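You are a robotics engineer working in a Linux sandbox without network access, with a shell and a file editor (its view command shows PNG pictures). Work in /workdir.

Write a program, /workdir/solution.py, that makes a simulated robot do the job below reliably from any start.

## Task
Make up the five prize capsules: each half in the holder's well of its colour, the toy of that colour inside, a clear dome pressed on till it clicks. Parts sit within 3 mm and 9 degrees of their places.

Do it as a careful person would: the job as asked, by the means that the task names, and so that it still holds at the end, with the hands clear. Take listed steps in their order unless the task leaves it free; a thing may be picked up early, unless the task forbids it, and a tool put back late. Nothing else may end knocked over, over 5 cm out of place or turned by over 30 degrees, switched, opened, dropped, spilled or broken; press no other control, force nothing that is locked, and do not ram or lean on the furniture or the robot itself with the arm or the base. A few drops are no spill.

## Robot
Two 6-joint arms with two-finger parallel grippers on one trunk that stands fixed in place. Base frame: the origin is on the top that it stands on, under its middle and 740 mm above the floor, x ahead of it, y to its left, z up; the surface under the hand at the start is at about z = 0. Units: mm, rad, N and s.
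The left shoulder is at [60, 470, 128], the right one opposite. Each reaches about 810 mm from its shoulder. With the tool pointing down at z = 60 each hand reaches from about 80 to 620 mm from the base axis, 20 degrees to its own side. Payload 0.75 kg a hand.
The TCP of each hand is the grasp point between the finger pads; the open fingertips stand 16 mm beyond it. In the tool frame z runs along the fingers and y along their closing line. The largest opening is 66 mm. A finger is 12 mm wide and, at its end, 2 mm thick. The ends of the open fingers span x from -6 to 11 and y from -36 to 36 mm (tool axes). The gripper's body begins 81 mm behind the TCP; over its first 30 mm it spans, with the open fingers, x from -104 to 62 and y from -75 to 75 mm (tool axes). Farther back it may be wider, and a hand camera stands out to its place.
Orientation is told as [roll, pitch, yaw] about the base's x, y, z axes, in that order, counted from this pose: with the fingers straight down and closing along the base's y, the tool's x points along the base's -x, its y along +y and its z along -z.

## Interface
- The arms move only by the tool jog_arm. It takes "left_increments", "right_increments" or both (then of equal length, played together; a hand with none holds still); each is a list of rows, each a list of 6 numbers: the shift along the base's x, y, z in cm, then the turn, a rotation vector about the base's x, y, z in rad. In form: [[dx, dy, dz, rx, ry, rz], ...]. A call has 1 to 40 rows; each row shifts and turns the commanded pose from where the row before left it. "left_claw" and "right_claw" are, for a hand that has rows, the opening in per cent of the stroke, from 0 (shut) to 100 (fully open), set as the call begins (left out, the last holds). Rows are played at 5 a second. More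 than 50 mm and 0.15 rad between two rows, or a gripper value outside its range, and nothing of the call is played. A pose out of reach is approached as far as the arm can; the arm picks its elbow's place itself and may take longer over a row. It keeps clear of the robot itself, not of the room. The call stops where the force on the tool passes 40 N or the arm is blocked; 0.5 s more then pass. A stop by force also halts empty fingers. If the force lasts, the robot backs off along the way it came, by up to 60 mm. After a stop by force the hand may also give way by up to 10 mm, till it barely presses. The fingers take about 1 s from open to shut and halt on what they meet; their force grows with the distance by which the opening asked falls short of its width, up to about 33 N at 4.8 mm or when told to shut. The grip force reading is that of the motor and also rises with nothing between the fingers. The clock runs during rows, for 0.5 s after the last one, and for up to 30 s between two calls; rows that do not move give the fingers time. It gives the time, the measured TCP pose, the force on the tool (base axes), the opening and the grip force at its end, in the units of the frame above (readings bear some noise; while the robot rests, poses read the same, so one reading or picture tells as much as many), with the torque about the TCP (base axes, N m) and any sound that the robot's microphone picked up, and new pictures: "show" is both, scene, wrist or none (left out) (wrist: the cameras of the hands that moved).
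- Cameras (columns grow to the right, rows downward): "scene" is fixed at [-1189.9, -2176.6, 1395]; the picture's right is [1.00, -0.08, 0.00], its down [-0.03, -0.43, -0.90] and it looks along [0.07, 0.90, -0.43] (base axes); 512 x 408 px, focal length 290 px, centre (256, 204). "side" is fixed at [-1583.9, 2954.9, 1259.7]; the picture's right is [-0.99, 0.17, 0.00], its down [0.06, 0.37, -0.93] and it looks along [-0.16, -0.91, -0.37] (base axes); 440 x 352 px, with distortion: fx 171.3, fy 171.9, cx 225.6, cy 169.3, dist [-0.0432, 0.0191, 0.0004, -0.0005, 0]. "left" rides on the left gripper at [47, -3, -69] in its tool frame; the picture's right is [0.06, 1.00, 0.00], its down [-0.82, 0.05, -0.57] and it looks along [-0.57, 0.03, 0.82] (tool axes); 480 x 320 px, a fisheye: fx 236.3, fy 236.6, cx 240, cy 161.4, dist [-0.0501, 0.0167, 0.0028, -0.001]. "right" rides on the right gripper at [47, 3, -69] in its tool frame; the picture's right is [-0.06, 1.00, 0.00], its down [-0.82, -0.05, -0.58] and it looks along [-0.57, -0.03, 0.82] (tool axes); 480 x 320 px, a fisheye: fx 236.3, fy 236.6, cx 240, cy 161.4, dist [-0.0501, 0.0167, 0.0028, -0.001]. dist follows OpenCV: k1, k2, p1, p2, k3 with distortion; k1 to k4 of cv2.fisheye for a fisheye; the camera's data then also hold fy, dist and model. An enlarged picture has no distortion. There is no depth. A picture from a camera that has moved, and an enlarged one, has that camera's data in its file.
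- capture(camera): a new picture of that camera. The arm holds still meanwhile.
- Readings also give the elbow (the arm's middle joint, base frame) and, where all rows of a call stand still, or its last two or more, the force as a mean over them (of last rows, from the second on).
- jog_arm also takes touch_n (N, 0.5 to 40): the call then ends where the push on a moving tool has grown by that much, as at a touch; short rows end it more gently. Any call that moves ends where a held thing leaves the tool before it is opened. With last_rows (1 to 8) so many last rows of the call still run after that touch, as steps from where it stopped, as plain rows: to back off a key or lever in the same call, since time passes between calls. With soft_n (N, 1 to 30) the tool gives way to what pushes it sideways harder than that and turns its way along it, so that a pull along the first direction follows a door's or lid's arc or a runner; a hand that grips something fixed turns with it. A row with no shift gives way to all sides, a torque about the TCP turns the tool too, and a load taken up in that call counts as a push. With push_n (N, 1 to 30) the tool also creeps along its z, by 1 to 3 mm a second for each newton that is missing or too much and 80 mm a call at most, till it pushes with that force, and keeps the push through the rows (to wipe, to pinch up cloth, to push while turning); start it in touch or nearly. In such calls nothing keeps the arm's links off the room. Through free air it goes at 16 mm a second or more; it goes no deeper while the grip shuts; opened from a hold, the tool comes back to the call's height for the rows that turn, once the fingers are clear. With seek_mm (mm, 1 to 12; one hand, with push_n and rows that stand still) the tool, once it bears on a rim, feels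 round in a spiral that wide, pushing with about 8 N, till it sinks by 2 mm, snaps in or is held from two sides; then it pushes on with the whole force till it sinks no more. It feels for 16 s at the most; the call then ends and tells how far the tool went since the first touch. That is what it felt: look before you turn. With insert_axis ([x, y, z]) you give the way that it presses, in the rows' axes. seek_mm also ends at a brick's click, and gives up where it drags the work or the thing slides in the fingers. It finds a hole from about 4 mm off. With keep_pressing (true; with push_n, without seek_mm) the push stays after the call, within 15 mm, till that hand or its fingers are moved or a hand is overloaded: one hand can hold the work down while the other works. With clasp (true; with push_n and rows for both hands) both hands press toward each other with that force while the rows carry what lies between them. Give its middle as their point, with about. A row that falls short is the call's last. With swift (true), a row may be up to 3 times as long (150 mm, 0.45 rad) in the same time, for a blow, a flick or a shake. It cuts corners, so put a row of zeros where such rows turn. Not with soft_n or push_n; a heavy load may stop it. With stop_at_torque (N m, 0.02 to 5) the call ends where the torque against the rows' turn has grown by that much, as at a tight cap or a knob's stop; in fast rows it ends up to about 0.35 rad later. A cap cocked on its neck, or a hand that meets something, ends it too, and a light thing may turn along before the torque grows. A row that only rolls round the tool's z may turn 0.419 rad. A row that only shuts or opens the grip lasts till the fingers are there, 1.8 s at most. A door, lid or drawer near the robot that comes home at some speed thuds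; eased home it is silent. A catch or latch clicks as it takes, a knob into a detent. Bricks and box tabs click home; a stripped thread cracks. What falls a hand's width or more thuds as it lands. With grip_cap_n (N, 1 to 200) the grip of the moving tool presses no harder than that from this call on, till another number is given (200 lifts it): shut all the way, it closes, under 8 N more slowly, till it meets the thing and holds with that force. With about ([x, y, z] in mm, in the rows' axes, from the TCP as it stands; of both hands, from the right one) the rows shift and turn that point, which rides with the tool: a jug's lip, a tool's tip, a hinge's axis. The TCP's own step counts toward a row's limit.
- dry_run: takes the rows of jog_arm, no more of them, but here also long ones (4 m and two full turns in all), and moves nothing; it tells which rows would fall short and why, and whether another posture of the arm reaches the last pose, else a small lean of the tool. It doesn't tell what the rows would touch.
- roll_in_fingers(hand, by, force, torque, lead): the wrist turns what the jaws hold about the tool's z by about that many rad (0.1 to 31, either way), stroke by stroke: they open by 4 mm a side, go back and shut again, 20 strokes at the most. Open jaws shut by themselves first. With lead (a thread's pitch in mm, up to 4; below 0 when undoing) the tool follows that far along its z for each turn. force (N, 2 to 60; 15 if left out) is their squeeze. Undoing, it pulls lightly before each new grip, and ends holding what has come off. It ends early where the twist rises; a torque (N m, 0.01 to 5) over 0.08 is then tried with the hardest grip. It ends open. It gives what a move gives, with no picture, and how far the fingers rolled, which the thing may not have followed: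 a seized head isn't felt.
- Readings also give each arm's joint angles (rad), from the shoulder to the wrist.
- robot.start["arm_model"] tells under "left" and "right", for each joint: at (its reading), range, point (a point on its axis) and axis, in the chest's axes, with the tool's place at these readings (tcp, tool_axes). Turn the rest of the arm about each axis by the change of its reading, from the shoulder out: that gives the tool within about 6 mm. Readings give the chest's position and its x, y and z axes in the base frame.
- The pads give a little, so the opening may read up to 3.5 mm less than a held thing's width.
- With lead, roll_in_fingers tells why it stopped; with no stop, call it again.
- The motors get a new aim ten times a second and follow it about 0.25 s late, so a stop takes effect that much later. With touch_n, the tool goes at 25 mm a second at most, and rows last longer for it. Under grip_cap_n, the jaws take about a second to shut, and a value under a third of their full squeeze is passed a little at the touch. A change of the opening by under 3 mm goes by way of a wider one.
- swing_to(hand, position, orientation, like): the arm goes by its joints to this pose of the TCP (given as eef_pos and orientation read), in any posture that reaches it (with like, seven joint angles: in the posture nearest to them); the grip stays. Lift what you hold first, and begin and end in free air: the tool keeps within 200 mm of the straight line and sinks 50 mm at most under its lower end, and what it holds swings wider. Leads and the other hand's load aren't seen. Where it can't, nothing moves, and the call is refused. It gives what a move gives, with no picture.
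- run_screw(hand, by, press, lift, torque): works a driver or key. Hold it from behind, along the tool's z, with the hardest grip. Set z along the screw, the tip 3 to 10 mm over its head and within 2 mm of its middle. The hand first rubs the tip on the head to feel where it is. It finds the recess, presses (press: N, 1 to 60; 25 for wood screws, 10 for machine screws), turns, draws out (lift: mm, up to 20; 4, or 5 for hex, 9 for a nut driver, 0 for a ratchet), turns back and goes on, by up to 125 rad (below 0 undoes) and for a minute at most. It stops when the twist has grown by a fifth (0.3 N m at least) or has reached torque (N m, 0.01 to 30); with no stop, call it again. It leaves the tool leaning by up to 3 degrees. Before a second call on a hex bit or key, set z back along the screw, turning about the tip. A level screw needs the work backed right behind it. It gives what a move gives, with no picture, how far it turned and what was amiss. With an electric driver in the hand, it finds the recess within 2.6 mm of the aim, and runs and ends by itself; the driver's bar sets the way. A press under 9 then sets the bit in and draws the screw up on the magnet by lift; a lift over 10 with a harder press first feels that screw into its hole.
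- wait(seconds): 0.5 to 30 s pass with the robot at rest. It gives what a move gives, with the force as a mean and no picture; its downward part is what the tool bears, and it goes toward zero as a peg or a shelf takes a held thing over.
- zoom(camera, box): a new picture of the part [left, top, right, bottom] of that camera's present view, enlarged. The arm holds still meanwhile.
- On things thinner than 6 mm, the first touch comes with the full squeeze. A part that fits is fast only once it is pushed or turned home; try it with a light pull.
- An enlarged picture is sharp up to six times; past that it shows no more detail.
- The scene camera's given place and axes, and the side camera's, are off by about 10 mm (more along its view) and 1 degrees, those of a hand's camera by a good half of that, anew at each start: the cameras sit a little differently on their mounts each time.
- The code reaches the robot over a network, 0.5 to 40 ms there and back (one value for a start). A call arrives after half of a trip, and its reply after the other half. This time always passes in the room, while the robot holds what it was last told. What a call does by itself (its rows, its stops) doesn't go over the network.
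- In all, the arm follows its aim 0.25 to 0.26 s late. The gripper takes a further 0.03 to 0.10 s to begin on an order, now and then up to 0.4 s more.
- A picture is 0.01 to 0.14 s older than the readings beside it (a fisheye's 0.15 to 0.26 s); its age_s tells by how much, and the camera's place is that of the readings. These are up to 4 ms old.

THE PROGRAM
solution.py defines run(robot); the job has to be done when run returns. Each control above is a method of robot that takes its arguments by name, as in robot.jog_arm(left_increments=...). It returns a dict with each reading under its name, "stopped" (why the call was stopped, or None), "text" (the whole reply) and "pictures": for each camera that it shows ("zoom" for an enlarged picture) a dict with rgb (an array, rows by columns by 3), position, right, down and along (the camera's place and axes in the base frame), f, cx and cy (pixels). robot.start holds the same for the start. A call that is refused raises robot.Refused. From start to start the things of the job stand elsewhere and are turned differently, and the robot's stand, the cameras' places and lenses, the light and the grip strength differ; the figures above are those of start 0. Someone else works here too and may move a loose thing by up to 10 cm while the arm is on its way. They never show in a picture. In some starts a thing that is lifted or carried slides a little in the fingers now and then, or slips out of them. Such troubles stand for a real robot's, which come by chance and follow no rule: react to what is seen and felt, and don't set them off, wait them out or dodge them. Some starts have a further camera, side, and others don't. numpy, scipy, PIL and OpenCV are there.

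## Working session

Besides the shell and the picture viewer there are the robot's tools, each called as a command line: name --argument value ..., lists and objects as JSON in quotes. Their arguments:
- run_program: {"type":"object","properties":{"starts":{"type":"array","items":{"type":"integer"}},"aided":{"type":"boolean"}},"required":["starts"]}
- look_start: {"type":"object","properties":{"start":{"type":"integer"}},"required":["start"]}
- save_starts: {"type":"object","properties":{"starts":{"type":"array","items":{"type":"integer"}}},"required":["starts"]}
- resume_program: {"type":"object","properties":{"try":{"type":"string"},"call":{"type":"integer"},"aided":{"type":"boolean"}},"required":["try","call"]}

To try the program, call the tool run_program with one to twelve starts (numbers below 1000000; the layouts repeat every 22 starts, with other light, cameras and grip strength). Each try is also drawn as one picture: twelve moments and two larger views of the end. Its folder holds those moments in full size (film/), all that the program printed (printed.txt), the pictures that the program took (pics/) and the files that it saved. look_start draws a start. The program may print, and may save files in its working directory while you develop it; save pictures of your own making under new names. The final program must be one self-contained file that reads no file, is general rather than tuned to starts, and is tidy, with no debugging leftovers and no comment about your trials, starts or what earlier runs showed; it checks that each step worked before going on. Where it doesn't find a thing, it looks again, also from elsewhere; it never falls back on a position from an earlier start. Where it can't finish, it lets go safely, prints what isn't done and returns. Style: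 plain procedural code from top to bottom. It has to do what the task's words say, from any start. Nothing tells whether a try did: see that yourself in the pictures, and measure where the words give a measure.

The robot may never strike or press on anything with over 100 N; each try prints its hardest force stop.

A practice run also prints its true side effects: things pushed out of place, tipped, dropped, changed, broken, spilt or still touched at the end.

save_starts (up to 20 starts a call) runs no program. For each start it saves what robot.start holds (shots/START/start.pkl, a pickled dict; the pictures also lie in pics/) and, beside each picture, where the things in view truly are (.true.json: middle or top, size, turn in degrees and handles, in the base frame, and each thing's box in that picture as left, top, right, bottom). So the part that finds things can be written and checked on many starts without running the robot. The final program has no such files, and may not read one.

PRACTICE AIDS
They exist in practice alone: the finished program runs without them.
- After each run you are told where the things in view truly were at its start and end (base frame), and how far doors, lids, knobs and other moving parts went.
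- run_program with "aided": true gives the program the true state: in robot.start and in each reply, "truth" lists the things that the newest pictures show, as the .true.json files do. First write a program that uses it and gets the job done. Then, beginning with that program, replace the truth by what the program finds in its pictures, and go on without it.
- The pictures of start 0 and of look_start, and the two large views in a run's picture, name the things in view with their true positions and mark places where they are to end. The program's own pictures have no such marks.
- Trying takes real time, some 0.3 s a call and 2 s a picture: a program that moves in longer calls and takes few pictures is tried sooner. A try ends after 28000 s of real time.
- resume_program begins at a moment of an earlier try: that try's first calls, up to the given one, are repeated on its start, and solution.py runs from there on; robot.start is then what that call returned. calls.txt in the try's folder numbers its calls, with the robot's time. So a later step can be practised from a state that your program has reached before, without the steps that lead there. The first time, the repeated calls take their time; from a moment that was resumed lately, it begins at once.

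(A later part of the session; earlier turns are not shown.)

```bash
cd /workdir/dev; cat src/10_head.py src/20_geom.py
```

```text
"""Make up five prize capsules: halves into their wells, toys inside, domes pressed on.

The arms' readings are several degrees off, so each arm first calibrates itself on the
holder with its hand camera. Every part is then found, measured from close by, gripped,
measured again in the fingers and set in its place. Units are mm, rad and N.
"""
import cv2
import numpy as np
from scipy.optimize import least_squares

HANDS = ("left", "right")
UP = np.array([0.0, 0.0, 1.0])

# Colours, once the table is made grey: lowest hue, highest hue, least saturation.
COLOURS = {"red": (-9, 12, 0.5), "yellow": (34, 62, 0.55), "green": (88, 132, 0.38),
           "blue": (212, 232, 0.44), "pink": (-38, -10, 0.33)}

# The holder, in its own frame: x along the row of wells, origin on the table.
HOLDER_SIZE = np.array([340.0, 90.0, 27.0])
WELL_PITCH = 66.0
RING_RADIUS = 30.45

# The parts: radius and height, the height of their foot in a finished capsule, and of the fingertips on them.
STEPS = ("half", "toy", "dome")
PART_SIZE = {"half": (24.7, 32.0), "toy": (16.0, 23.0), "dome": (24.7, 26.0)}
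SEAT = {"half": 12.0, "toy": 16.0, "dome": 38.0}
GRIP_HEIGHT = {"half": 17.5, "dome": 5.0}
# Toys are held by their tops, for the fingers reach only a little way into a half.
TOY_GRIP_HEIGHT = {"red": 12.0, "yellow": 13.0, "green": 11.0, "blue": 14.5, "pink": 13.0}
MOUTH_RADIUS, MOUTH_HEIGHT = 19.2, 44.0

# The round parts: (radius, height) along their outline, and of further circles that show as edges.
SHAPES = {"half": {"walls": [[(21.0, 0), (22.8, 4), (24.2, 8), (24.7, 12), (24.7, 26), (21.8, 31), (20.9, 32)]],
                   "lines": [(MOUTH_RADIUS, 32), (20.9, 32), (21.8, 31), (24.7, 26)]},
          "dome": {"walls": [[(24.8, 0), (24.6, 10), (24.2, 14), (22.6, 18), (19.0, 22), (14.5, 25.5)],
                             [(22.3, 0), (22.1, 10), (21.9, 13.5), (20.7, 17), (18.1, 20.3), (13.5, 23.5)]],
                   "lines": [(24.8, 0), (24.8, 2.9), (22.3, 0)]}}
LEAST_SCORE = {"half": 0.42, "dome": 0.33}

# The hand, in the tool frame.
FINGERS_DOWN = np.diag([-1.0, 1.0, -1.0])
OPEN_GAP = 66.0
GRIP_FORCE = 15.0
GUARD_FORCE = 15.0
TIP = np.array([2.5, 0.0, 16.0])
JOINTS = [0, 1, 3, 4, 5, 6]
SLACK = np.array([3.2, 10.5, 8.0, 0.0, 4.0, 0.0]) * 1e-3   # half of each joint's dead band
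WIDE_VIEW = [60, 0, 420, 320]
VIEW_SIZE = 480

# The map of the table.
GRID_STEP = 3.0
GRID = np.moveaxis(np.mgrid[-60:840:GRID_STEP, -660:660:GRID_STEP, 0:1], 0, -1)[:, :, 0]


class Trouble(Exception):
    """A step has not worked."""


# ---------------------------------------------------------------- geometry

def turn(vector):
    return cv2.Rodrigues(np.array(vector, float))[0]


def turn_vector(rotation):
    if np.trace(rotation) > 2.9999:
        return (rotation - rotation.T)[[2, 0, 1], [1, 2, 0]] / 2
    return cv2.Rodrigues(np.ascontiguousarray(rotation))[0].ravel()


def frame(rotation, origin):
    pose = np.eye(4)
    pose[:3, :3], pose[:3, 3] = rotation, origin
    return pose


def frame_of_axes(axes, origin):
    u, _, vt = np.linalg.svd(np.array(axes, float).T)
    return frame(u @ vt, origin)


def nudge(six):
    """The pose of a rotation vector followed by a shift."""
    return frame(turn(six[:3]), six[3:6])


def flat_frame(x, y, yaw):
    return frame(turn(UP * yaw), [x, y, 0.0])


def inverse(pose):
    return frame(pose[:3, :3].T, -pose[:3, :3].T @ pose[:3, 3])


def carry(pose, points):
    return np.asarray(points, float) @ pose[:3, :3].T + pose[:3, 3]


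def shifted(pose, shift):
    return frame(pose[:3, :3], pose[:3, 3] + shift)


def between(a, b, share):
    rotation = turn(turn_vector(b[:3, :3] @ a[:3, :3].T) * share) @ a[:3, :3]
    return frame(rotation, a[:3, 3] + (b[:3, 3] - a[:3, 3]) * share)


def unit(vectors):
    return vectors / (np.linalg.norm(vectors, axis=-1, keepdims=True) + 1e-12)


def wrap(angle):
    return (angle + np.pi) % (2 * np.pi) - np.pi


def circle(count):
    angles = np.arange(count) * 2 * np.pi / count
    return np.c_[np.cos(angles), np.sin(angles), np.zeros(count)]


def hand_pose(tip, yaw, lean=0.0):
    """Tool pose with the fingertips at tip. The camera faces along yaw; with lean the fingers do too."""
    rotation = turn(UP * yaw) @ turn([0, -lean, 0]) @ FINGERS_DOWN
    return frame(rotation, np.asarray(tip, float) - rotation @ TIP)


# ---------------------------------------------------------------- arms

def make_arm(start, hand):
    model = start["arm_model"][hand]
    chest = np.array(start["chest position"])
    points = np.array(model["point"])[JOINTS] + chest
    tool = frame_of_axes(model["tool_axes"], np.array(model["tcp"]) + chest)
    arm = {"name": hand, "at": np.array(model["at"])[JOINTS], "points": points, "tool": tool,
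           "axes": unit(np.array(model["axis"])[JOINTS]), "shoulder": points[1],
           "side": np.sign(points[1, 1]), "wrist": np.linalg.norm(points[4] - tool[:3, 3]),
           "stretch": np.linalg.norm(points[2] - points[1]) + np.linalg.norm(points[4] - points[2]),
           "offsets": np.zeros(6), "slack": np.zeros(6), "white": None, "sightings": [],
           "held": None, "heard": "", "parked": False}
    take_readings(arm, start)
    picture = start["pictures"][hand]
    camera = frame_of_axes([picture["right"], picture["down"], picture["along"]], picture["position"])
    arm["given_mount"] = inverse(forward(arm, arm["joints"])[0]) @ camera
    arm["mount"] = arm["given_mount"]
    arm["lens"] = {key: picture[key] for key in ("f", "cx", "cy")}
    return arm


def forward(arm, joints):
    """Tool pose and Jacobian at these joint angles."""
    pose, points, axes = np.eye(4), [], []
    for axis, point, angle in zip(arm["axes"], arm["points"], joints - arm["at"]):
        points.append(carry(pose, point))
        axes.append(pose[:3, :3] @ axis)
        rotation = turn(axis * angle)
        pose = pose @ frame(rotation, point - rotation @ point)
    pose = pose @ arm["tool"]
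    return pose, np.hstack([np.cross(axes, pose[:3, 3] - np.array(points)), axes]).T


def solve_joints(arm, goal, joints):
    joints = np.array(joints, float)
    for _ in range(30):
        pose, jacobian = forward(arm, joints)
        error = np.r_[goal[:3, 3] - pose[:3, 3], turn_vector(goal[:3, :3] @ pose[:3, :3].T)]
        if np.abs(error[:3]).max() < 0.01 and np.abs(error[3:]).max() < 5e-5:
            break
        step = np.linalg.lstsq(jacobian, error, rcond=None)[0]
        joints += step / max(1.0, np.abs(step).max() / 0.3)
    return joints


def take_readings(arm, reply):
    hand = arm["name"]
    roll, pitch, yaw = reply[hand + "_orientation"]
    rotation = turn(UP * yaw) @ turn([0, pitch, 0]) @ turn([roll, 0, 0]) @ FINGERS_DOWN
    rough = np.array(reply[hand + "_joint angles"])[JOINTS]
    arm["joints"] = solve_joints(arm, frame(rotation, reply[hand + "_eef_pos"]), rough)
    arm["gap"] = reply[hand + "_finger_gap"]


def tool_pose(arm):
    """Where the tool truly is, as far as the calibration knows."""
    return forward(arm, arm["joints"] + arm["offsets"])[0]


def bearing(arm, point):
    return np.arctan2(point[1] - arm["shoulder"][1], point[0] - arm["shoulder"][0])


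def spare_reach(arm, pose):
    """How much farther the arm could stretch at this pose, keeping its elbow a little bent."""
    wrist = pose[:3, 3] - pose[:3, 2] * arm["wrist"]
    return arm["stretch"] - 12 - np.linalg.norm(wrist - arm["shoulder"])


def within_reach(arm, pose):
    """The pose, drawn toward the shoulder as far as is needed to reach it."""
    inward = unit((arm["shoulder"] - pose[:3, 3]) * [1, 1, 0])
    while spare_reach(arm, pose) < 0 and np.linalg.norm((arm["shoulder"] - pose[:3, 3])[:2]) > 200:
        pose = shifted(pose, inward * 3)
    return pose


def jog(robot, arm, rows, **options):
    reply = robot.jog_arm(**{arm["name"] + "_increments": rows}, **options)
    take_readings(arm, reply)
    arm["heard"] += str(reply.get("heard", ""))
    arm["parked"] = False
    if arm["held"] and arm["gap"] < 0.6 * arm["held"]["gap"]:
        arm["held"] = None
        raise Trouble("it slipped out of the fingers")
    return reply


def follow(robot, arm, path, rest=1, gap=None, **options):
    """Go through these joint readings, taking up the slack of the joints that turn back."""
    aims, slack = [forward(arm, arm["joints"])[0]], arm["slack"]
    for last, joints in zip([arm["joints"]] + path, path):
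        wanted = np.where(np.abs(joints - last) > 7e-4, np.sign(joints - last) * SLACK, slack)
        slack = slack + np.clip(wanted - slack, -0.021, 0.021)
        aims.append(forward(arm, joints + slack - arm["slack"])[0])
    rows = []
    for a, b in zip(aims, aims[1:]):
        row = np.r_[(b[:3, 3] - a[:3, 3]) / 10, turn_vector(b[:3, :3] @ a[:3, :3].T)]
        parts = int(np.ceil(max(np.linalg.norm(row[:3]) / 4.9, np.linalg.norm(row[3:]) / 0.149, 1e-6)))
        rows += [(row / parts).tolist()] * parts
    if gap is not None:
        options[arm["name"] + "_claw"] = float(np.clip(100 * gap / OPEN_GAP, 0, 100))
    short = np.abs(path[-1] - arm["joints"]).max() < 0.15
    reply = jog(robot, arm, (rows + [[0.0] * 6] * rest)[:40], **options)
    lag = slack + path[-1] - arm["joints"] if short else slack * 0.7
    arm["slack"] = np.zeros(6) if reply["stopped"] else np.clip(lag, -SLACK, SLACK)
    return reply


def move(robot, arm, goal, stride=30.0, rest=1, **options):
    """Go straight to a true tool pose."""
    start = tool_pose(arm)
    distance = np.linalg.norm(goal[:3, 3] - start[:3, 3])
    angle = np.linalg.norm(turn_vector(goal[:3, :3] @ start[:3, :3].T))
    count = int(min(max(1, np.ceil(distance / stride), np.ceil(angle / 0.11)), 38 - rest))
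    path = [arm["joints"]]
    for row in range(1, count + 1):
        joints = solve_joints(arm, between(start, goal, row / count), path[-1] + arm["offsets"])
        path.append(joints - arm["offsets"])
    return follow(robot, arm, path[1:], rest, **options)


def tip_error(arm, goal):
    return carry(goal, TIP) - carry(tool_pose(arm), TIP)


def trim(robot, arm, goal):
    """Shift the fingertips sideways to a pose by the wrist alone, which has little slack."""
    pose, jacobian = forward(arm, arm["joints"] + arm["offsets"])
    slopes = jacobian[:3, 3:5].T + np.cross(jacobian[3:, 3:5].T, pose[:3, :3] @ TIP)
    change = np.linalg.solve(slopes[:, :2].T, tip_error(arm, goal)[:2])
    change = np.where(np.abs(change) > 1.5e-3, np.clip(change, -0.02, 0.02), 0.0)
    follow(robot, arm, [arm["joints"] + np.r_[0, 0, 0, change, 0]])


def settle(robot, arm, goal, tolerance=0.8, tries=6):
    """Creep up on a pose until the fingertips are within tolerance. Gives the error left."""
    for attempt in range(tries + 1):
        error = np.linalg.norm((carry(tool_pose(arm), TIP) - carry(goal, TIP)) * [1, 1, 0.5])
        if error < tolerance or attempt == tries:
            return error
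        move(robot, arm, goal, stride=6.0)


def set_gap(robot, arm, gap, **options):
    rows = [[0.0] * 6] * int(3 + abs(gap - arm["gap"]) / 14)
    return jog(robot, arm, rows, **{arm["name"] + "_claw": float(np.clip(100 * gap / OPEN_GAP, 0, 100))}, **options)
```

```bash
cd /workdir/dev; cat src/30_view.py src/40_holder.py
```

```text
# ---------------------------------------------------------------- pictures

def take_view(robot, arm, box=WIDE_VIEW):
    picture = robot.zoom(camera=arm["name"], box=[float(side) for side in box])["pictures"]["zoom"]
    view = {"arm": arm, "joints": arm["joints"], "gap": arm["gap"], "rgb": picture["rgb"],
            "f": picture["f"], "centre": np.array([picture["cx"], picture["cy"]])}
    return place_view(view)


def place_view(view):
    """Set the view's tool and camera poses from the arm's present calibration."""
    arm = view["arm"]
    view["tool"] = forward(arm, view["joints"] + arm["offsets"])[0]
    view["camera"] = view["tool"] @ arm["mount"]
    return view


def view_of(robot, arm, point, radius):
    """An enlarged picture of the ball of this radius about a point."""
    local = carry(inverse(tool_pose(arm) @ arm["mount"]), point)
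    off_axis = np.arctan2(np.hypot(*local[:2]), local[2])
    lens = arm["lens"]
    middle = unit(local[:2]) * lens["f"] * off_axis * (1 - 0.045 * off_axis ** 2) + [lens["cx"], lens["cy"]]
    half = np.clip(lens["f"] * np.arctan(radius / np.linalg.norm(local)), 40, 150)
    middle = np.clip(middle, [half, half], [480 - half, 320 - half])
    return take_view(robot, arm, np.r_[middle - half, middle + half])


def pixels(view, local):
    return local[..., :2] / np.maximum(local[..., 2:], 1e-3) * view["f"] + view["centre"]


def project(view, points):
    return pixels(view, carry(inverse(view["camera"]), points))


def rays(view, spots):
    """Directions, in the base frame, in which these pixels look."""
    flat = (np.asarray(spots, float) - view["centre"]) / view["f"]
    return unit(np.concatenate([flat, np.ones_like(flat[..., :1])], -1)) @ view["camera"][:3, :3].T


def on_plane(view, spots, height):
    origin, directions = view["camera"][:3, 3], rays(view, spots)
    return origin + directions * ((height - origin[2]) / np.minimum(directions[..., 2:], -1e-3))


def sample(image, spots):
    """The image's values at these pixels; nan outside it."""
    spots = np.clip(spots, -10, 5000).astype(np.float32)
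    return cv2.remap(image, np.ascontiguousarray(spots[..., 0]), np.ascontiguousarray(spots[..., 1]),
                     cv2.INTER_LINEAR, borderMode=cv2.BORDER_CONSTANT, borderValue=(np.nan,) * 4)


def measure_white(views):
    """The table's colour as this camera sees it: the commonest tint below the hand."""
    found = []
    for view in views:
        rows, columns = np.mgrid[0:480:6, 0:480:6]
        spots = np.dstack([columns, rows])
        under = (rays(view, spots)[..., 2] < -0.8) & (finger_mask(view)[rows, columns] == 0)
        found.append(view["rgb"][rows[under], columns[under]].astype(np.float32) + 0.5)
    found = np.vstack(found)
    white = np.median(found, 0)
    for _ in range(3):
        tint = found / white
        white = np.median(found[np.ptp(tint, axis=1) < 0.08 * tint.max(1)], 0)
    return white.astype(np.float32)


def balanced(view, blur=0.6):
    """The picture with the table made grey and about as bright as 1; glare comes out white."""
    white = view["arm"]["white"]
    image = np.minimum((view["rgb"].astype(np.float32) + 0.5) / white, 255 / white.max())
    return cv2.GaussianBlur(image, (0, 0), blur)


def colour_masks(image, paler=0.0):
    hsv = cv2.cvtColor(np.nan_to_num(image), cv2.COLOR_RGB2HSV)
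    hue = (hsv[..., 0] + 60) % 360 - 60
    return {name: (hue > low) & (hue < high) & (hsv[..., 1] > least - paler) & (hsv[..., 2] > 0.3)
            for name, (low, high, least) in COLOURS.items()}


def finger_mask(view, margin=1.5):
    """Pixels that the hand's own fingers may cover."""
    mask = np.zeros((VIEW_SIZE, VIEW_SIZE), np.uint8)
    to_camera = inverse(view["arm"]["mount"])
    for side in (-1, 1):
        corners = [[x, side * (view["gap"] / 2 + y), z]
                   for z, low, high, thick in ((16.4, -3, 8, 2.6), (-35, -11.5, 28, 23), (-70, -20, 20, 45))
                   for x in (low, high) for y in (0.6, thick)]
        spots = np.clip(pixels(view, carry(to_camera, corners)), -2e4, 2e4)
        cv2.fillConvexPoly(mask, cv2.convexHull(spots.astype(np.int32)), 1)
    return (cv2.distanceTransform(1 - mask, cv2.DIST_L2, 3) <= margin * view["f"] / 90).astype(np.uint8)


def edge_profiles(view, image, local, outward, along, reach):
    """Colour profiles across the edges of a model given in the camera's frame."""
    spots = pixels(view, local)
    tangent = unit(pixels(view, local + along * 0.1) - spots)
    normals = np.c_[-tangent[:, 1], tangent[:, 0]]
    normals *= np.sign(((pixels(view, local + outward * 0.1) - spots) * normals).sum(1))[:, None]
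    steps = np.arange(-reach - 2, reach + 2.1, 0.5)
    return spots, normals, steps[4:-4], sample(image, spots[:, None] + steps[:, None] * normals[:, None])


def strongest_edges(steps, rise, allowed, least):
    """Per profile: whether it has a clear allowed rise, and where that lies."""
    rise = np.nan_to_num(rise)
    rows = np.arange(len(rise))
    peak = np.clip((rise * allowed).argmax(1), 1, rise.shape[1] - 2)
    before, top, after = rise[rows, peak - 1], rise[rows, peak], rise[rows, peak + 1]
    found = allowed[rows, peak] & (top > least) & (top >= before) & (top >= after)
    return found, steps[peak] + 0.25 * (before - after) / np.minimum(before - 2 * top + after, -1e-6)


# ---------------------------------------------------------------- holder and calibration

def holder_edges():
    """Points on the rings' outer edges and round the holder's top, their normals and their well (5: none)."""
    points, normals, wells = [], [], []
    for well in range(5):
        points.append(circle(48) * RING_RADIUS + well_in_holder(well, HOLDER_SIZE[2]))
        normals.append(circle(48))
        wells += [well] * 48
    for normal in circle(4).round():
        along = np.cross(UP, normal)
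        length = abs(along @ HOLDER_SIZE) - 10
        spread = np.linspace(-0.5, 0.5, int(length / 7))[:, None] * length
        points.append(normal * HOLDER_SIZE / 2 + along * spread + UP * (HOLDER_SIZE[2] - 0.2))
        normals.append(np.tile(normal, (len(spread), 1)))
        wells += [5] * len(spread)
    return np.vstack(points), np.vstack(normals), np.array(wells)


def well_in_holder(well, height=0.0):
    return np.array([(well - 2) * WELL_PITCH, 0.0, height])


def find_rings(view):
    """The middle pixel of each colour's ring: a blob of its size that lies on the bright holder."""
    image, fingers, found = balanced(view), finger_mask(view), []
    for colour, mask in colour_masks(image, 0.16).items():
        mask = cv2.morphologyEx(mask.astype(np.uint8), cv2.MORPH_CLOSE, np.ones((5, 5)))
        for contour in cv2.findContours(mask, cv2.RETR_EXTERNAL, cv2.CHAIN_APPROX_NONE)[0]:
            hull = cv2.convexHull(contour)[:, 0]
            if len(contour) < 30 or hull.min() < 2 or hull.max() > 477 or fingers[hull[:, 1], hull[:, 0]].any():
                continue
            outline = on_plane(view, hull, HOLDER_SIZE[2])[:, :2].astype(np.float32)
            middle, sides, _ = cv2.minAreaRect(outline)
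            if not 42 < min(sides) <= max(sides) < 95:
                continue
            middle = np.r_[middle, HOLDER_SIZE[2]]
            around = sample(image, project(view, middle + circle(32) * (max(sides) / 2 + 4))[None])[0].min(1)
            if (around > 1.2).mean() > 0.5:
                found.append((cv2.contourArea(hull), colour, middle))
    rings = {}
    for _, colour, middle in sorted(found, key=lambda ring: -ring[0]):
        if colour not in rings and all(np.linalg.norm(middle - other) > 30 for other in rings.values()):
            rings[colour] = middle
    return {colour: project(view, middle) for colour, middle in rings.items()}


def order_of_wells(views):
    """The wells' colours from one end of the holder to the other, or None."""
    for view in views:
        rings = find_rings(view)
        if len(rings) == 5:
            places = on_plane(view, list(rings.values()), HOLDER_SIZE[2])[:, :2]
            _, spread, axes = np.linalg.svd(places - places.mean(0))
            if spread[1] < 0.08 * spread[0]:
                return [list(rings)[index] for index in np.argsort(places @ axes[0])]
    return None


def guess_holder(view, order, tolerance=3.0):
    """A rough pose of the holder in the camera's frame from the rings in view, or None."""
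    rings = find_rings(view)
    if len(rings) < 3:
        return None
    model = np.array([well_in_holder(order.index(colour), HOLDER_SIZE[2]) for colour in rings])
    spots = np.array(list(rings.values()))
    places = on_plane(view, spots, HOLDER_SIZE[2])[:, :2]
    axis, middle = np.polyfit(model[:, 0], places, 1)
    guess = inverse(view["camera"]) @ flat_frame(*middle, np.arctan2(axis[1], axis[0]))
    fit = least_squares(lambda six: np.r_[(pixels(view, carry(guess @ nudge(six), model)) - spots).ravel(),
                                          six[:2] / 0.06], np.zeros(6), x_scale=[0.01] * 3 + [1] * 3)
    return guess @ nudge(fit.x) if np.abs(fit.fun[:-2]).max() < tolerance else None


def behind_posts(eye, points, posts):
    """Which points are hidden from the eye by upright cylinders (x, y, radius, bottom, top)."""
    hidden = np.zeros(len(points), bool)
    for x, y, radius, bottom, top in posts:
        heights = np.linspace(bottom, top, 9)[:, None]
        share = (heights - points[:, 2]) / (eye[2] - points[:, 2])
        passing = points[:, :2] + share[..., None] * (eye - points)[:, :2]
        hidden |= ((np.linalg.norm(passing - [x, y], axis=2) < radius) & (share > 0)).any(0)
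    return hidden


def fit_holder(view, order, guess, posts=(), reaches=(7, 4, 2), pull=0.0):
    """Fit the holder's pose in the camera's frame to its edges.

    Gives the pose, the number of edge points that agree with it and its covariance. pull holds
    the tilt near the guess; posts, in the holder's frame, hide edges behind them.
    """
    points, normals, wells = holder_edges()
    image, fingers, pose = balanced(view), finger_mask(view, 3.0).astype(np.float32), guess
    sign = np.where(wells == 5, -1, 1)
    values = np.zeros(7)   # the pose's change, then the pixels by which bright parts look too large
    for reach in reaches:
        local, eye = carry(pose, points), inverse(pose)[:3, 3]
        spots, across, steps, profiles = edge_profiles(
            view, image, local, normals @ pose[:3, :3].T, np.cross(UP, normals) @ pose[:3, :3].T, reach)
        pale = profiles.min(2)
        masks = colour_masks(profiles, 0.1)
        plain = profiles.max(2) < 1.55 * pale
        inside = plain & (wells == 5)[:, None]
        for well, colour in enumerate(order):
            inside[wells == well] = masks[colour][wells == well]
        rise = sign[:, None] * (pale[:, 5:-3] - pale[:, 3:-5]) / np.fmax(pale[:, 8:], pale[:, :-8])
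        found, offset = strongest_edges(steps, rise, inside[:, :-8] & plain[:, 8:], 0.05)
        found &= (sample(fingers, spots[None])[0] == 0) & (local[:, 2] > 20) & ~behind_posts(eye, points, posts)
        wall = ((pixels(view, carry(pose, points * [1, 1, 0])) - spots) * across).sum(1)
        found &= (wells < 5) | (wall < -0.5) | (wall > reach + 3)
        if found.sum() < 30:
            return None, 0, None
        edges = (spots + offset[:, None] * across)[found]

        def misfit(values):
            miss = ((pixels(view, carry(guess @ nudge(values), points[found])) - edges) * across[found]).sum(1)
            miss = miss - values[6] * sign[found]
            return np.r_[np.arcsinh(miss * 6 / reach) * reach / 6, values[:2] * pull, values[6]]

        fit = least_squares(misfit, values, x_scale=[0.01] * 3 + [1] * 4)
        values, pose = fit.x, guess @ nudge(fit.x)
    covariance = np.linalg.pinv(fit.jac.T @ fit.jac)[:6, :6] * 0.6 ** 2
    return pose, int((np.abs(fit.fun[:-3]) < 0.4).sum()), covariance


def locate_fingertips(views):
    """The point between the open fingertips in the camera's frame, from the mean of like views."""
    view, given = views[0], inverse(views[0]["arm"]["given_mount"])
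    image = np.log(np.mean([other["rgb"].mean(2) for other in views], 0).astype(np.float32) + 20)
    points, outward, along = [], [], []
    for side in (-1, 1):
        y = side * (view["gap"] / 2 + 0.6)
        for a, b, normal in (([7.5, y, 15.7], [-2.7, y, 16.4], [0, 0, 1]),
                             ([-2.7, y, 16.4], [-7.0, y, -10.6], [-1, 0, 0]),
                             ([7.5, y + side * 1.7, 15.7], [14.3, y + side * 8.0, -1.0], [1, side, 1])):
            points += list(np.linspace(a, b, 12)[2:-2])
            outward += [normal] * 8
            along += [np.subtract(b, a)] * 8
    local = carry(given, points)
    outward, along = np.array(outward) @ given[:3, :3].T, unit(np.array(along)) @ given[:3, :3].T
    across = edge_profiles(view, image, local, outward, along, 1)[1]
    shift = np.zeros(3)
    for step, count, width in ((1.5, 10, 2.0), (0.5, 4, 1.0), (0.15, 5, 0.7)):
        grid = np.mgrid[-count:count + 1, -count:count + 1, -count:count + 1].reshape(3, -1).T
        trials = shift + grid * step
        spots = pixels(view, local + trials[:, None])
        rise = sample(image, spots + across * width) - sample(image, spots - across * width)
        shift = trials[np.nan_to_num(rise).mean(1).argmax()]
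    return carry(given, TIP) + shift


def know_camera(arm, views):
    """Learn the camera's colour cast and where it sits against the fingers."""
    arm["tips"] = locate_fingertips(views)
    arm["mount"] = shifted(arm["mount"], TIP - carry(arm["mount"], arm["tips"]))
    arm["white"] = measure_white([place_view(view) for view in views])
    arm["wide"] = {"f": views[0]["f"], "centre": views[0]["centre"]}


def add_sighting(view, order, guess=None):
    """Keep the holder's pose in this view for the calibration, if it is seen well."""
    guess = guess_holder(view, order) if guess is None else guess
    if guess is None:
        return False
    pose, count, covariance = fit_holder(view, order, guess)
    if count < 110:
        return False
    arm_play = np.diag([0.002] * 3 + [0.4] * 3) ** 2
    weight = np.linalg.cholesky(np.linalg.inv(covariance + arm_play)).T
    view["arm"]["sightings"].append({"joints": view["joints"], "holder": pose, "weight": weight})
    return True


def calibrate(arms):
    """Fit each arm's joint offsets and camera mount, and the holder's place, to all sightings.

    Gives the holder's pose and each arm's misses, in standard deviations.
    """
    arms = [arm for arm in arms if arm["sightings"]]
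    last = arms[0]["sightings"][-1]
    seen = forward(arms[0], last["joints"] + arms[0]["offsets"])[0] @ arms[0]["mount"] @ last["holder"]
    spread = np.r_[[0.06] * 6, [0.012] * 3, [6.0] * 3]

    def misses(values):
        holder, result = flat_frame(*values[:3]), []
        for arm, own in zip(arms, values[3:].reshape(-1, 12)):
            mount, rows = arm["given_mount"] @ nudge(own[6:]), []
            for sighting in arm["sightings"]:
                error = inverse(forward(arm, sighting["joints"] + own[:6])[0] @ mount @ sighting["holder"]) @ holder
                rows.append(sighting["weight"] @ np.r_[turn_vector(error[:3, :3]), error[:3, 3]])
            result.append((np.array(rows), (carry(mount, arm["tips"]) - TIP) / 0.3, own / spread))
        return result

    def misfit(values):
        return np.concatenate([np.r_[np.arcsinh(rows.ravel() / 2) * 2, tips, prior]
                               for rows, tips, prior in misses(values)])

    values = np.r_[seen[:2, 3], np.arctan2(seen[1, 0], seen[0, 0])]
    for arm in arms:
        mount = inverse(arm["given_mount"]) @ arm["mount"]
        values = np.r_[values, arm["offsets"], turn_vector(mount[:3, :3]), mount[:3, 3]]
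    scales = np.r_[10, 10, 0.05, np.tile(spread, len(arms))]
    values = least_squares(misfit, values, x_scale=scales, ftol=1e-4, max_nfev=25).x
    for arm, own in zip(arms, values[3:].reshape(-1, 12)):
        arm["offsets"], arm["mount"] = own[:6], arm["given_mount"] @ nudge(own[6:])
    return flat_frame(*values[:3]), [np.abs(rows).max(1) for rows, _, _ in misses(values)]


def park(robot, arm):
    """Take the hand up and out of the other arm's way."""
    pose = tool_pose(arm)
    if pose[2, 3] < 150:
        move(robot, arm, within_reach(arm, shifted(pose, UP * (170 - pose[2, 3]))))
    move(robot, arm, hand_pose(arm["shoulder"] * [1, 1, 0] + [190, 0, 230], 0.0), stride=45.0)
    arm["parked"] = True


def survey(robot, arm):
    """Wide pictures of this arm's side of the table, from above everything that stands on it."""
    views = []
    for x, y, yaw, lean in ((260, 440, 0.3, 0.0), (440, 400, 0.0, 0.1), (480, 290, -0.3, 0.25), (430, 120, -0.3, 0.3),
                            (310, 70, 0.0, 0.0), (170, 40, -0.3, 0.0), (100, 150, -1.2, -0.1), (170, 260, -0.4, 0.0)):
        pose = hand_pose([x, y * arm["side"], 235], yaw * arm["side"], lean)
        move(robot, arm, within_reach(arm, pose), stride=45.0, rest=3)
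        views.append(take_view(robot, arm))
    return views


def view_holder(robot, arm, middle, twist, lean, height, aside=0.0):
    """A wide picture of the holder with the hand turned and leant as asked."""
    heading = bearing(arm, middle)
    yaw = heading + twist
    tip = middle + UP * height + turn(UP * heading) @ [0, aside, 0] \
        - turn(UP * yaw) @ [np.tan(lean) * height + 10, 0, 0]
    move(robot, arm, within_reach(arm, hand_pose(tip, yaw, lean)), stride=40.0, rest=3)
    return take_view(robot, arm)


def find_order(robot, arms, views):
    """The wells' colours in their order, from more pictures if these do not show the whole holder."""
    for attempt in range(7):
        order = order_of_wells(views)
        if order and sum([add_sighting(view, order) for view in views]):
            return order
        seen = [on_plane(view, spot, HOLDER_SIZE[2]) for view in views for spot in find_rings(view).values()]
        middle = np.median(seen, 0) if seen else np.array([150.0 + 50 * attempt, 0.0, 0.0])
        arm = arms[attempt % 2]
        views.append(view_holder(robot, arm, middle, arm["side"] * (1.0 - 0.5 * (attempt // 2)), 0.0, 190.0))
        park(robot, arm)
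    raise Trouble("the holder was not found")


def calibrate_on_holder(robot, arms, order):
    """Let each hand look at the holder in varied postures until it is calibrated. Gives the holder's pose."""
    holder = calibrate(arms)[0]
    for arm in arms:
        for twist, lean, height, aside in ((0, 0, 130, 0), (0.8, 0, 90, 0), (0.5, 0.4, 100, 0), (-0.5, 0.4, 100, 0),
                                           (-0.8, 0, 90, 0), (-0.2, 0.2, 70, 0), (0.3, 0.1, 110, 50),
                                           (-0.3, 0.1, 110, -50), (1.2, 0.1, 140, 0), (-1.2, 0.1, 140, 0)):
            if aside and len(arm["sightings"]) >= 6:
                break
            view = view_holder(robot, arm, carry(holder, UP * HOLDER_SIZE[2]), twist, lean, height, aside)
            expected = inverse(view["camera"]) @ holder
            if add_sighting(view, order) or (len(arm["sightings"]) > 2 and add_sighting(view, order, expected)):
                holder = calibrate(arms)[0]
        park(robot, arm)
        if len(arm["sightings"]) < 4:
            raise Trouble("the %s hand could not see the holder well enough" % arm["name"])
    return holder
```

```bash
cd /workdir/dev; cat src/50_parts.py src/60_map.py
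```

```text
# ---------------------------------------------------------------- parts from close by

def edge_maps(view):
    """For eight directions, how clearly each pixel lies on an edge that faces that way (0 to 1)."""
    image = np.log(balanced(view, 1.2) + 0.15)
    across, down = (cv2.Sobel(image, cv2.CV_32F, *order, ksize=3) / 8 for order in ((1, 0), (0, 1)))
    level = cv2.dilate(np.hypot(across, down).max(2), np.ones((5, 5))) + 0.008
    slopes = [np.abs(across * x + down * y).max(2) for x, y, _ in circle(16)[:8].astype(np.float32)]
    level[[0, -1]] = level[:, [0, -1]] = np.inf
    return np.array([np.maximum(slopes[way] - slopes[way - 4], 0) / level for way in range(8)])


def round_edges(view, pose, shape):
    """Points of a round part that show as edges, in its own frame, and the way that each edge faces."""
    local = inverse(view["camera"]) @ pose
    normals, points, angles = circle(64)[:, :2], [], []
    for profile in shape["walls"]:
        skin = np.vstack([circle(120) * radius + UP * height for radius, height in profile])
        points.append(skin[(pixels(view, carry(local, skin)) @ normals.T).argmax(0)])
        angles.append(np.arctan2(normals[:, 1], normals[:, 0]))
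    for radius, height in shape["lines"]:
        points.append(circle(40) * radius + UP * height)
        spots = pixels(view, carry(local, points[-1]))
        tangent = np.roll(spots, -1, 0) - np.roll(spots, 1, 0)
        angles.append(np.arctan2(tangent[:, 0], -tangent[:, 1]))
    return np.vstack(points), np.round(np.concatenate(angles) * 8 / np.pi).astype(int) % 8


def fit_round(view, shape, guess, play, axes=np.eye(3)):
    """Search round a guessed pose for the one that fits the edges best. Gives it and its score (0 to 1).

    play tells how far the part may be off, in mm: its rim turned about each of the axes, then shifted along them.
    """
    maps, to_camera, play = edge_maps(view), inverse(view["camera"]), np.array(play, float)
    per_mm = view["f"] / carry(to_camera, guess[:3, 3])[2]

    def placed(change):
        middle = carry(guess, UP * 12)
        rotation = turn(axes @ change[:3] / 25)
        return frame(rotation, middle + axes @ change[3:] - rotation @ middle) @ guess

    def best_near(change, counts, step, blurred, keep):
        points, ways = round_edges(view, placed(change), shape)
        spots = project(view, carry(placed(change), points))
        slopes = np.array([project(view, carry(placed(change + one), points)) - spots for one in np.eye(6)])
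        grid = np.stack(np.meshgrid(*[np.arange(-n, n + 1) * step for n in counts]), -1).reshape(-1, 6)
        grid = grid[(np.abs(change + grid) <= play + 1e-6).all(1)]
        trials = spots.astype(np.float32) + np.tensordot(grid.astype(np.float32), slopes.astype(np.float32), 1)
        trials = np.clip(trials + 0.5, 0, maps.shape[1] - 1).astype(np.int16)
        scores, found = blurred[ways, trials[..., 1], trials[..., 0]].mean(1), []
        while len(found) < keep and scores.max() > -1:
            best = scores.argmax()
            found.append((scores[best], change + grid[best]))
            scores[np.abs(grid - grid[best]).max(1) < 1.5 * step] = -1
        return found

    found = [(0.0, np.zeros(6))]
    for step, keep in ((1.6, 8), (0.8, 4), (0.4, 2), (0.2, 1)):
        size = 2 * int(0.6 * step * per_mm) + 1
        blurred = np.array([cv2.dilate(one, cv2.getStructuringElement(cv2.MORPH_ELLIPSE, (size, size)))
                            for one in maps])
        counts = (play / step).astype(int) if step > 1 else np.minimum(play / step, 2).astype(int)
        each_keeps = keep // len(found) or 1
        found = [each for _, change in found for each in best_near(change, counts, step, blurred, each_keeps)]
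        found = sorted(found, key=lambda each: -each[0])[:keep]
    return placed(found[0][1]), float(found[0][0])


def colour_share(view, colour, points):
    """The share of these points that show this colour."""
    return colour_masks(sample(balanced(view), project(view, points)[None]), 0.1)[colour].mean()


def toy_outline(view, colour, foot):
    """The ground plan of the toy of this colour that stands near foot, or None."""
    image, middle = balanced(view, 1.0), foot + UP * 10
    rows, columns = np.mgrid[0:480, 0:480]
    near = np.linalg.norm(on_plane(view, np.dstack([columns, rows]), middle[2]) - middle, axis=2) < 36
    own = colour_masks(image, 0.1)[colour] & near
    vivid = own | near & (image.min(2) < 0.55 * image.max(2)) & (image.max(2) > 0.5)
    for other, mask in colour_masks(image, 0.1).items():
        vivid &= ~mask | (other == colour)
    vivid = cv2.morphologyEx(vivid.astype(np.uint8), cv2.MORPH_OPEN, np.ones((3, 3)))
    count, labels = cv2.connectedComponents(cv2.dilate(vivid, np.ones((9, 9))))
    if count < 2:
        return None
    blob = (labels == 1 + np.bincount(labels[own], minlength=count)[1:].argmax()) & (vivid > 0)
    outline = on_plane(view, cv2.convexHull(np.argwhere(blob)[:, ::-1].astype(np.int32))[:, 0], middle[2])
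    sides = cv2.minAreaRect(outline[:, :2].astype(np.float32))[1]
    if own[blob].mean() < 0.4 or not 11 < min(sides) <= max(sides) < 46:
        return None
    # Seen slantwise, its height makes it look longer along the line of sight.
    sight = middle - view["camera"][:3, 3]
    way = unit(sight * [1, 1, 0])
    along = outline @ way
    excess = min(8 * np.linalg.norm(sight[:2]) / -sight[2] / np.ptp(along), 0.35)
    return outline - np.outer(along - (along.min() + along.max()) / 2, way) * excess - UP * 10


def middle_of(outline, yaw):
    """The middle of an outline's extent along and across this direction."""
    axes = turn(UP * yaw)
    local = outline @ axes
    return axes @ (local.min(0) + local.max(0)) / 2


# ---------------------------------------------------------------- what stands where

def is_table(image):
    top, bottom = image.max(-1), image.min(-1)
    return (top - bottom < 0.17 * top) & (bottom > 0.42) & (top < 1.55)


def top_view(view, height):
    """The picture laid on the map's grid at this height (nan where unseen), and how slantwise it sees each cell."""
    image = balanced(view)
    image[finger_mask(view) > 0] = np.nan
    eye = view["camera"][:3, 3]
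    slant = np.linalg.norm(GRID[..., :2] - eye[:2], axis=2) / (eye[2] - height)
    top = sample(image, project(view, GRID + UP * height))
    top[slant > 1.8] = np.nan
    return top, slant


def on_holder(world, places, margin=0.0):
    return (np.abs(carry(inverse(world["holder"]), places)[..., :2]) < HOLDER_SIZE[:2] / 2 + margin).all(-1)


def find_coloured(view):
    """The halves and toys that stand free on the table in this view."""
    image, fingers, eye = balanced(view), finger_mask(view), view["camera"][:3, 3]
    table, found = is_table(image), []
    for colour, mask in colour_masks(image, 0.05).items():
        mask = cv2.morphologyEx(mask.astype(np.uint8), cv2.MORPH_CLOSE, np.ones((3, 3)))
        for contour in cv2.findContours(mask, cv2.RETR_EXTERNAL, cv2.CHAIN_APPROX_NONE)[0]:
            spots = contour[:, 0]
            if len(spots) < 10 or spots.min() < 2 or spots.max() > 477 or fingers[spots[:, 1], spots[:, 0]].any():
                continue
            directions = rays(view, spots)
            place = on_plane(view, project(view, eye + 100 * unit(directions.mean(0))), 12.0)
            slant, distance = np.linalg.norm((place - eye)[:2]) / (eye[2] - 12), np.linalg.norm(place - eye)
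            across = unit(np.cross(place - eye, view["camera"][:3, 1]))
            flat = np.c_[directions @ across, directions @ np.cross(unit(place - eye), across)] * distance
            size = np.sqrt(cv2.contourArea(cv2.convexHull(flat.astype(np.float32))) * 4 / np.pi)
            blob = cv2.fillConvexPoly(np.zeros_like(mask), cv2.convexHull(contour), 1)
            rim = cv2.dilate(blob, np.ones((11, 11))) - cv2.dilate(blob, np.ones((5, 5)))
            if slant < 1.5 and 12 < size < 68 and table[rim > 0].mean() > 0.55:
                found.append((size, {"kind": "half" if size > 38 else "toy", "colour": colour,
                                     "place": place * [1, 1, 0], "doubt": distance * (1 + slant)}))
    parts = []
    for _, part in sorted(found, key=lambda each: -each[0]):
        if all(np.linalg.norm(part["place"] - other["place"]) > (32 if other["kind"] == "half" else 16)
               for other in parts):
            parts.append(part)
    return parts


def find_domes(view):
    """Discs of a dome's size that are lighter than the table on all sides."""
    top, slant = top_view(view, 10.0)
    grey = np.where(np.ptp(top, axis=2) < 0.17 * top.max(2), np.log(top.mean(2)), np.nan).astype(np.float32)

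    def at(offset):
        return np.roll(grey, -np.round(offset / GRID_STEP).astype(int), (0, 1))

    steps = []
    for way in circle(16)[:, :2]:
        inner, outer = np.fmax(at(way * 15), at(way * 21)), at(way * 32)
        steps.append(inner - outer - np.fmax(outer - at(way * 42), 0))
    steps = np.sort(np.nan_to_num(np.clip(steps, -0.05, 0.12), nan=-0.02), 0)
    score = steps[:12].mean(0) * (slant < 1.1) * (cv2.medianBlur(np.nan_to_num(top.mean(2), nan=2.0), 5) < 1.7)
    score = cv2.GaussianBlur(score.astype(np.float32), (0, 0), 0.7)
    peaks = np.argwhere((score > 0.035) & (score == cv2.dilate(score, np.ones((21, 21)))))
    return [{"kind": "dome", "colour": None, "place": GRID[i, j].copy(), "score": float(score[i, j]),
             "doubt": view["camera"][2, 3] * (1 + slant[i, j]) ** 2 * (0.1 / score[i, j]) ** 2} for i, j in peaks]


def note_parts(world, view):
    """Bring the list of loose parts up to date from a wide view."""
    for part in find_coloured(view) + find_domes(view):
        if on_holder(world, part["place"], 5.0) or room_from_posts(part["place"][None], world["fixed"]) < 10:
            continue
        if part["kind"] == "dome" and any(np.linalg.norm(other["place"] - part["place"]) < 25
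                                          and part["score"] < min(other["score"] + 0.03, 0.08) for other in world["not domes"]):
            continue
        same = [known for known in world["parts"] if known["kind"] == part["kind"] and known["colour"] == part["colour"]
                and (part["colour"] or np.linalg.norm(known["place"] - part["place"]) < 35)]
        if not same:
            world["parts"].append(part)
        elif part["doubt"] < same[0]["doubt"] or (part["colour"] and part["doubt"] < 450
                                                  and np.linalg.norm(same[0]["place"] - part["place"]) > 25):
            same[0].pop("outline", None)
            same[0].update(part)


def forget(world, part):
    world["parts"] = [known for known in world["parts"] if known is not part]


def map_tall_things(world, views):
    """Distance maps of whatever else covers the table, each with its slope: white cards lean away."""
    steepest, mosaic = np.full(GRID.shape[:2], 9.0), np.ones(GRID.shape, np.float32)
    for view in views:
        top, slant = top_view(view, 0.0)
        better = ~np.isnan(top[..., 0]) & (slant < steepest)
        steepest[better], mosaic[better] = slant[better], top[better]
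    covered = ~is_table(mosaic) & ~on_holder(world, GRID, 25.0)
    for x, y, radius, _ in world["fixed"] + [(*part["place"][:2], 25, 0) for part in world["parts"]]:
        covered &= np.hypot(GRID[..., 0] - x, GRID[..., 1] - y) > radius + 15
    covered = cv2.morphologyEx(covered.astype(np.uint8), cv2.MORPH_CLOSE, np.ones((5, 5)))
    count, labels = cv2.connectedComponents(cv2.morphologyEx(covered, cv2.MORPH_OPEN, np.ones((5, 5))))
    masks = {0.0: np.zeros_like(covered), 0.33: np.zeros_like(covered)}
    for label in range(1, count):
        cells = labels == label
        if cells.sum() * GRID_STEP ** 2 > 70 ** 2:
            white = (mosaic[cells].min(1) > 1.3).mean() > 0.35
            masks[0.33 if white else 0.0][cells] = 1
    return [(slope, GRID_STEP * (np.minimum(cv2.distanceTransform(1 - mask, cv2.DIST_L2, 5), 100)
                                 - cv2.distanceTransform(mask, cv2.DIST_L2, 5))) for slope, mask in masks.items()]


def room_from_posts(points, posts):
    """The least distance of points from upright cylinders (x, y, radius, top)."""
    posts = np.array(posts)
    aside = np.linalg.norm(points[:, None, :2] - posts[:, :2], axis=2) - posts[:, 2]
    return np.maximum(aside, points[:, 2:] - posts[:, 3]).min()


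def capsule_top(world, well):
    done = world["wells"][well]
    return SEAT["dome"] + PART_SIZE["dome"][1] if "dome" in done else MOUTH_HEIGHT if done else HOLDER_SIZE[2]


def clearance(world, points, work=None):
    """How far these points stay from everything known, except from the place of work."""
    posts = [(*part["place"][:2], *PART_SIZE[part["kind"]]) for part in world["parts"]]
    posts += [(*carry(world["holder"], well_in_holder(well))[:2], 25.0, capsule_top(world, well))
              for well in range(5) if world["wells"][well]]
    posts = [post for post in posts if work is None or np.hypot(post[0] - work[0], post[1] - work[1]) > 20]
    room = room_from_posts(points, posts + world["fixed"])
    if work is None or not on_holder(world, work):
        local = np.abs(carry(inverse(world["holder"]), points))
        room = min(room, (local - HOLDER_SIZE * [0.5, 0.5, 1]).max(1).min())
    for slope, distance in world["tall"]:
        cells = (points[:, :2] - np.outer(points[:, 2], [slope, 0]) - GRID[0, 0, :2]) / GRID_STEP
        cells = np.clip(cells.round().astype(int), 0, np.array(distance.shape) - 1)
        room = min(room, np.maximum(distance[cells[:, 0], cells[:, 1]], points[:, 2] - 280).min())
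    return room
```

```bash
cd /workdir/dev; cat src/70_plan.py
```

```text
# ---------------------------------------------------------------- planning

def finger_points(gap, heights):
    """The fingers' outer edges at these heights above their tips."""
    return np.array([[TIP[0] + x, side * (gap / 2 + 2.6 + 0.38 * height), TIP[2] - height]
                     for height in heights for side in (-1, 1) for x in (-5.2 - 0.16 * height, 5 + 0.4 * height)])


def hand_points(gap):
    """Points on the fingers, the camera, the rail and the bracket opposite the camera."""
    camera = [[x, y, -56] for x in (36, 66) for y in (-16, 0, 16)]
    rail = [[x, y, -81] for x in (-30, 0, 35) for y in (-75, -50, -25, 0, 25, 50, 75)]
    bracket = [[x, y, z] for x, z in ((-65, -81), (-104, -81), (-115, -150)) for y in (-28, 0, 28)]
    return np.vstack([finger_points(gap, (0, 10, 22, 36, 52, 70)), camera, rail, bracket])


def grip_height(part):
    """How high the fingertips take a part: a toy lower each time that it has got away."""
    if part["kind"] == "toy":
        return max(TOY_GRIP_HEIGHT[part["colour"]] - 3.0 * part.get("missed", 0), 5.0)
    return GRIP_HEIGHT[part["kind"]]


def hold_of(part, lean):
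    """How a part that is gripped with this lean sits in the tool frame."""
    rise = 0.0 if part["kind"] == "toy" else 5 * np.sin(lean)
    return inverse(hand_pose([4 * np.tan(lean), 0, grip_height(part) + rise], 0.0, lean))


def holding(place, yaw, hold):
    """The tool pose at which a part with this hold stands upright at a place."""
    return frame(turn(UP * yaw), place) @ inverse(hold)


def open_gap(kind):
    return 46.0 if kind == "toy" else OPEN_GAP


def best_yaw(world, arm, place, hold, gap, outline=None):
    """The cost and the yaw of the best way to stand the hand at a place; an outline is gripped where it is narrow."""
    heading, points = bearing(arm, place), hand_points(gap)
    twists = np.linspace(-1.6, 1.6, 17) if outline is None else np.linspace(-2.4, 2.4, 81)
    costs = np.abs(twists)
    if outline is not None:
        widths = np.ptp(outline[:, :2] @ [-np.sin(heading + twists), np.cos(heading + twists)], axis=0)
        costs = 0.5 * costs + np.minimum(1.5 * (widths - widths.min()), 12)
    best = (np.inf, heading)
    for cost, twist in sorted(zip(costs, twists)):
        pose = holding(place, heading + twist, hold)
        spare = spare_reach(arm, shifted(pose, UP * (45 if place[2] > 5 else 20)))
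        if cost < best[0] and spare > 0:
            cost += (max(0.0, 32 - spare) / 10) ** 2
            cost += (max(0.0, 14 - clearance(world, carry(pose, points), place)) / 4) ** 2
            best = min(best, (cost, heading + twist))
    return best


def plan_grip(world, part, seat, arms):
    """The best hand, hold and yaw to take a part with, and whether that hand can also set it in its seat."""
    kind, options, relay_cost = part["kind"], [], 8.0
    leans, lean_cost = np.arange(0, 0.6, 0.07), {"half": 40.0, "toy": 300.0, "dome": 70.0}[kind]
    seating = {(arm["name"], lean): best_yaw(world, arm, seat, hold_of(part, lean), open_gap(kind) - 10)[0]
               + lean_cost * lean ** 2 for arm in world["arms"] for lean in leans}
    relayed = relay_cost + min(seating.values())
    for arm in arms:
        for lean in leans:
            hold, onward = hold_of(part, lean), seating[arm["name"], lean]
            cost, yaw = best_yaw(world, arm, part["place"], hold, open_gap(kind), part.get("outline"))
            options.append({"arm": arm, "hold": hold, "yaw": yaw, "direct": onward <= relayed,
                            "cost": cost + 8 * lean + min(onward, relayed)})
    return min(options, key=lambda option: option["cost"])


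def free_spot(world, arm, held):
    """A free place on the table, and a yaw there, where this hand can leave a part for either hand."""
    options = []
    for x in range(90, 500, 25):
        for y in range(-400, 401, 25):
            place = np.array([x, y, 0.0])
            far = max(np.linalg.norm((place - each["shoulder"])[:2]) for each in world["arms"])
            room = clearance(world, place[None] + UP * 10)
            options.append((max(0, far - 520) / 15 + max(0, 70 - room) / 3
                            + np.linalg.norm((place - tool_pose(arm)[:3, 3])[:2]) / 300, x, y))
    places = [(cost, np.array([x, y, 0.0])) for cost, x, y in sorted(options)[:25]]
    tried = [(cost, place, *best_yaw(world, arm, place, held["hold"], OPEN_GAP)) for cost, place in places]
    _, place, _, yaw = min(tried, key=lambda option: option[0] + option[2])
    return place, yaw


def moving_points(arm):
    """Points of the hand and round the foot of what it holds."""
    points = hand_points(arm["gap"])
    if arm["held"]:
        points = np.vstack([points, carry(arm["held"]["hold"], circle(8) * PART_SIZE[arm["held"]["kind"]][0])])
    return points


def drawn_back(world, arm, pose):
    """The pose, drawn toward the shoulder until it is within reach and clear of tall things."""
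    pose, inward = within_reach(arm, pose), unit((arm["shoulder"] - pose[:3, 3]) * [1, 1, 0])
    for back in range(0, 120, 10):
        if clearance(world, carry(shifted(pose, inward * back), moving_points(arm))) > 8:
            return shifted(pose, inward * back)
    return pose


def travel(robot, world, arm, goal, rest=1, **options):
    """Go to a pose by the lowest path that is clear, with the other hand out of the way."""
    for other in world["arms"]:
        if other is not arm and not other["parked"]:
            park(robot, other)
    start, points = tool_pose(arm), moving_points(arm)

    def raised(pose, height):
        rise = height - carry(pose, points)[:, 2].min()
        return within_reach(arm, shifted(pose, UP * rise)) if rise > 3 else pose

    paths, near = [], np.linalg.norm((goal - start)[:2, 3]) < 70
    for height in (14, 46, 58, 78, 100, 130, 170)[0 if near else 1:]:
        a, b = raised(start, height), raised(goal, height)
        count = 2 + int(np.linalg.norm((b - a)[:3, 3]) / 15 + np.linalg.norm(turn_vector(b[:3, :3] @ a[:3, :3].T)) * 8)
        room = min(clearance(world, carry(between(a, b, share), points)) for share in np.linspace(0, 1, count))
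        paths.append((room, a, b))
        if room > 9:
            break
    _, a, b = max(paths, key=lambda path: path[0])
    stops = [a] * (a is not start) + [b] + [goal] * (b is not goal)
    for stop in stops:
        for _ in range(3):
            reply = move(robot, arm, stop, stride=22.0 if arm["held"] else 40.0,
                         rest=rest if stop is goal else 0, **options)
            if not reply["stopped"]:
                break
        else:
            raise Trouble("the way was blocked")
```

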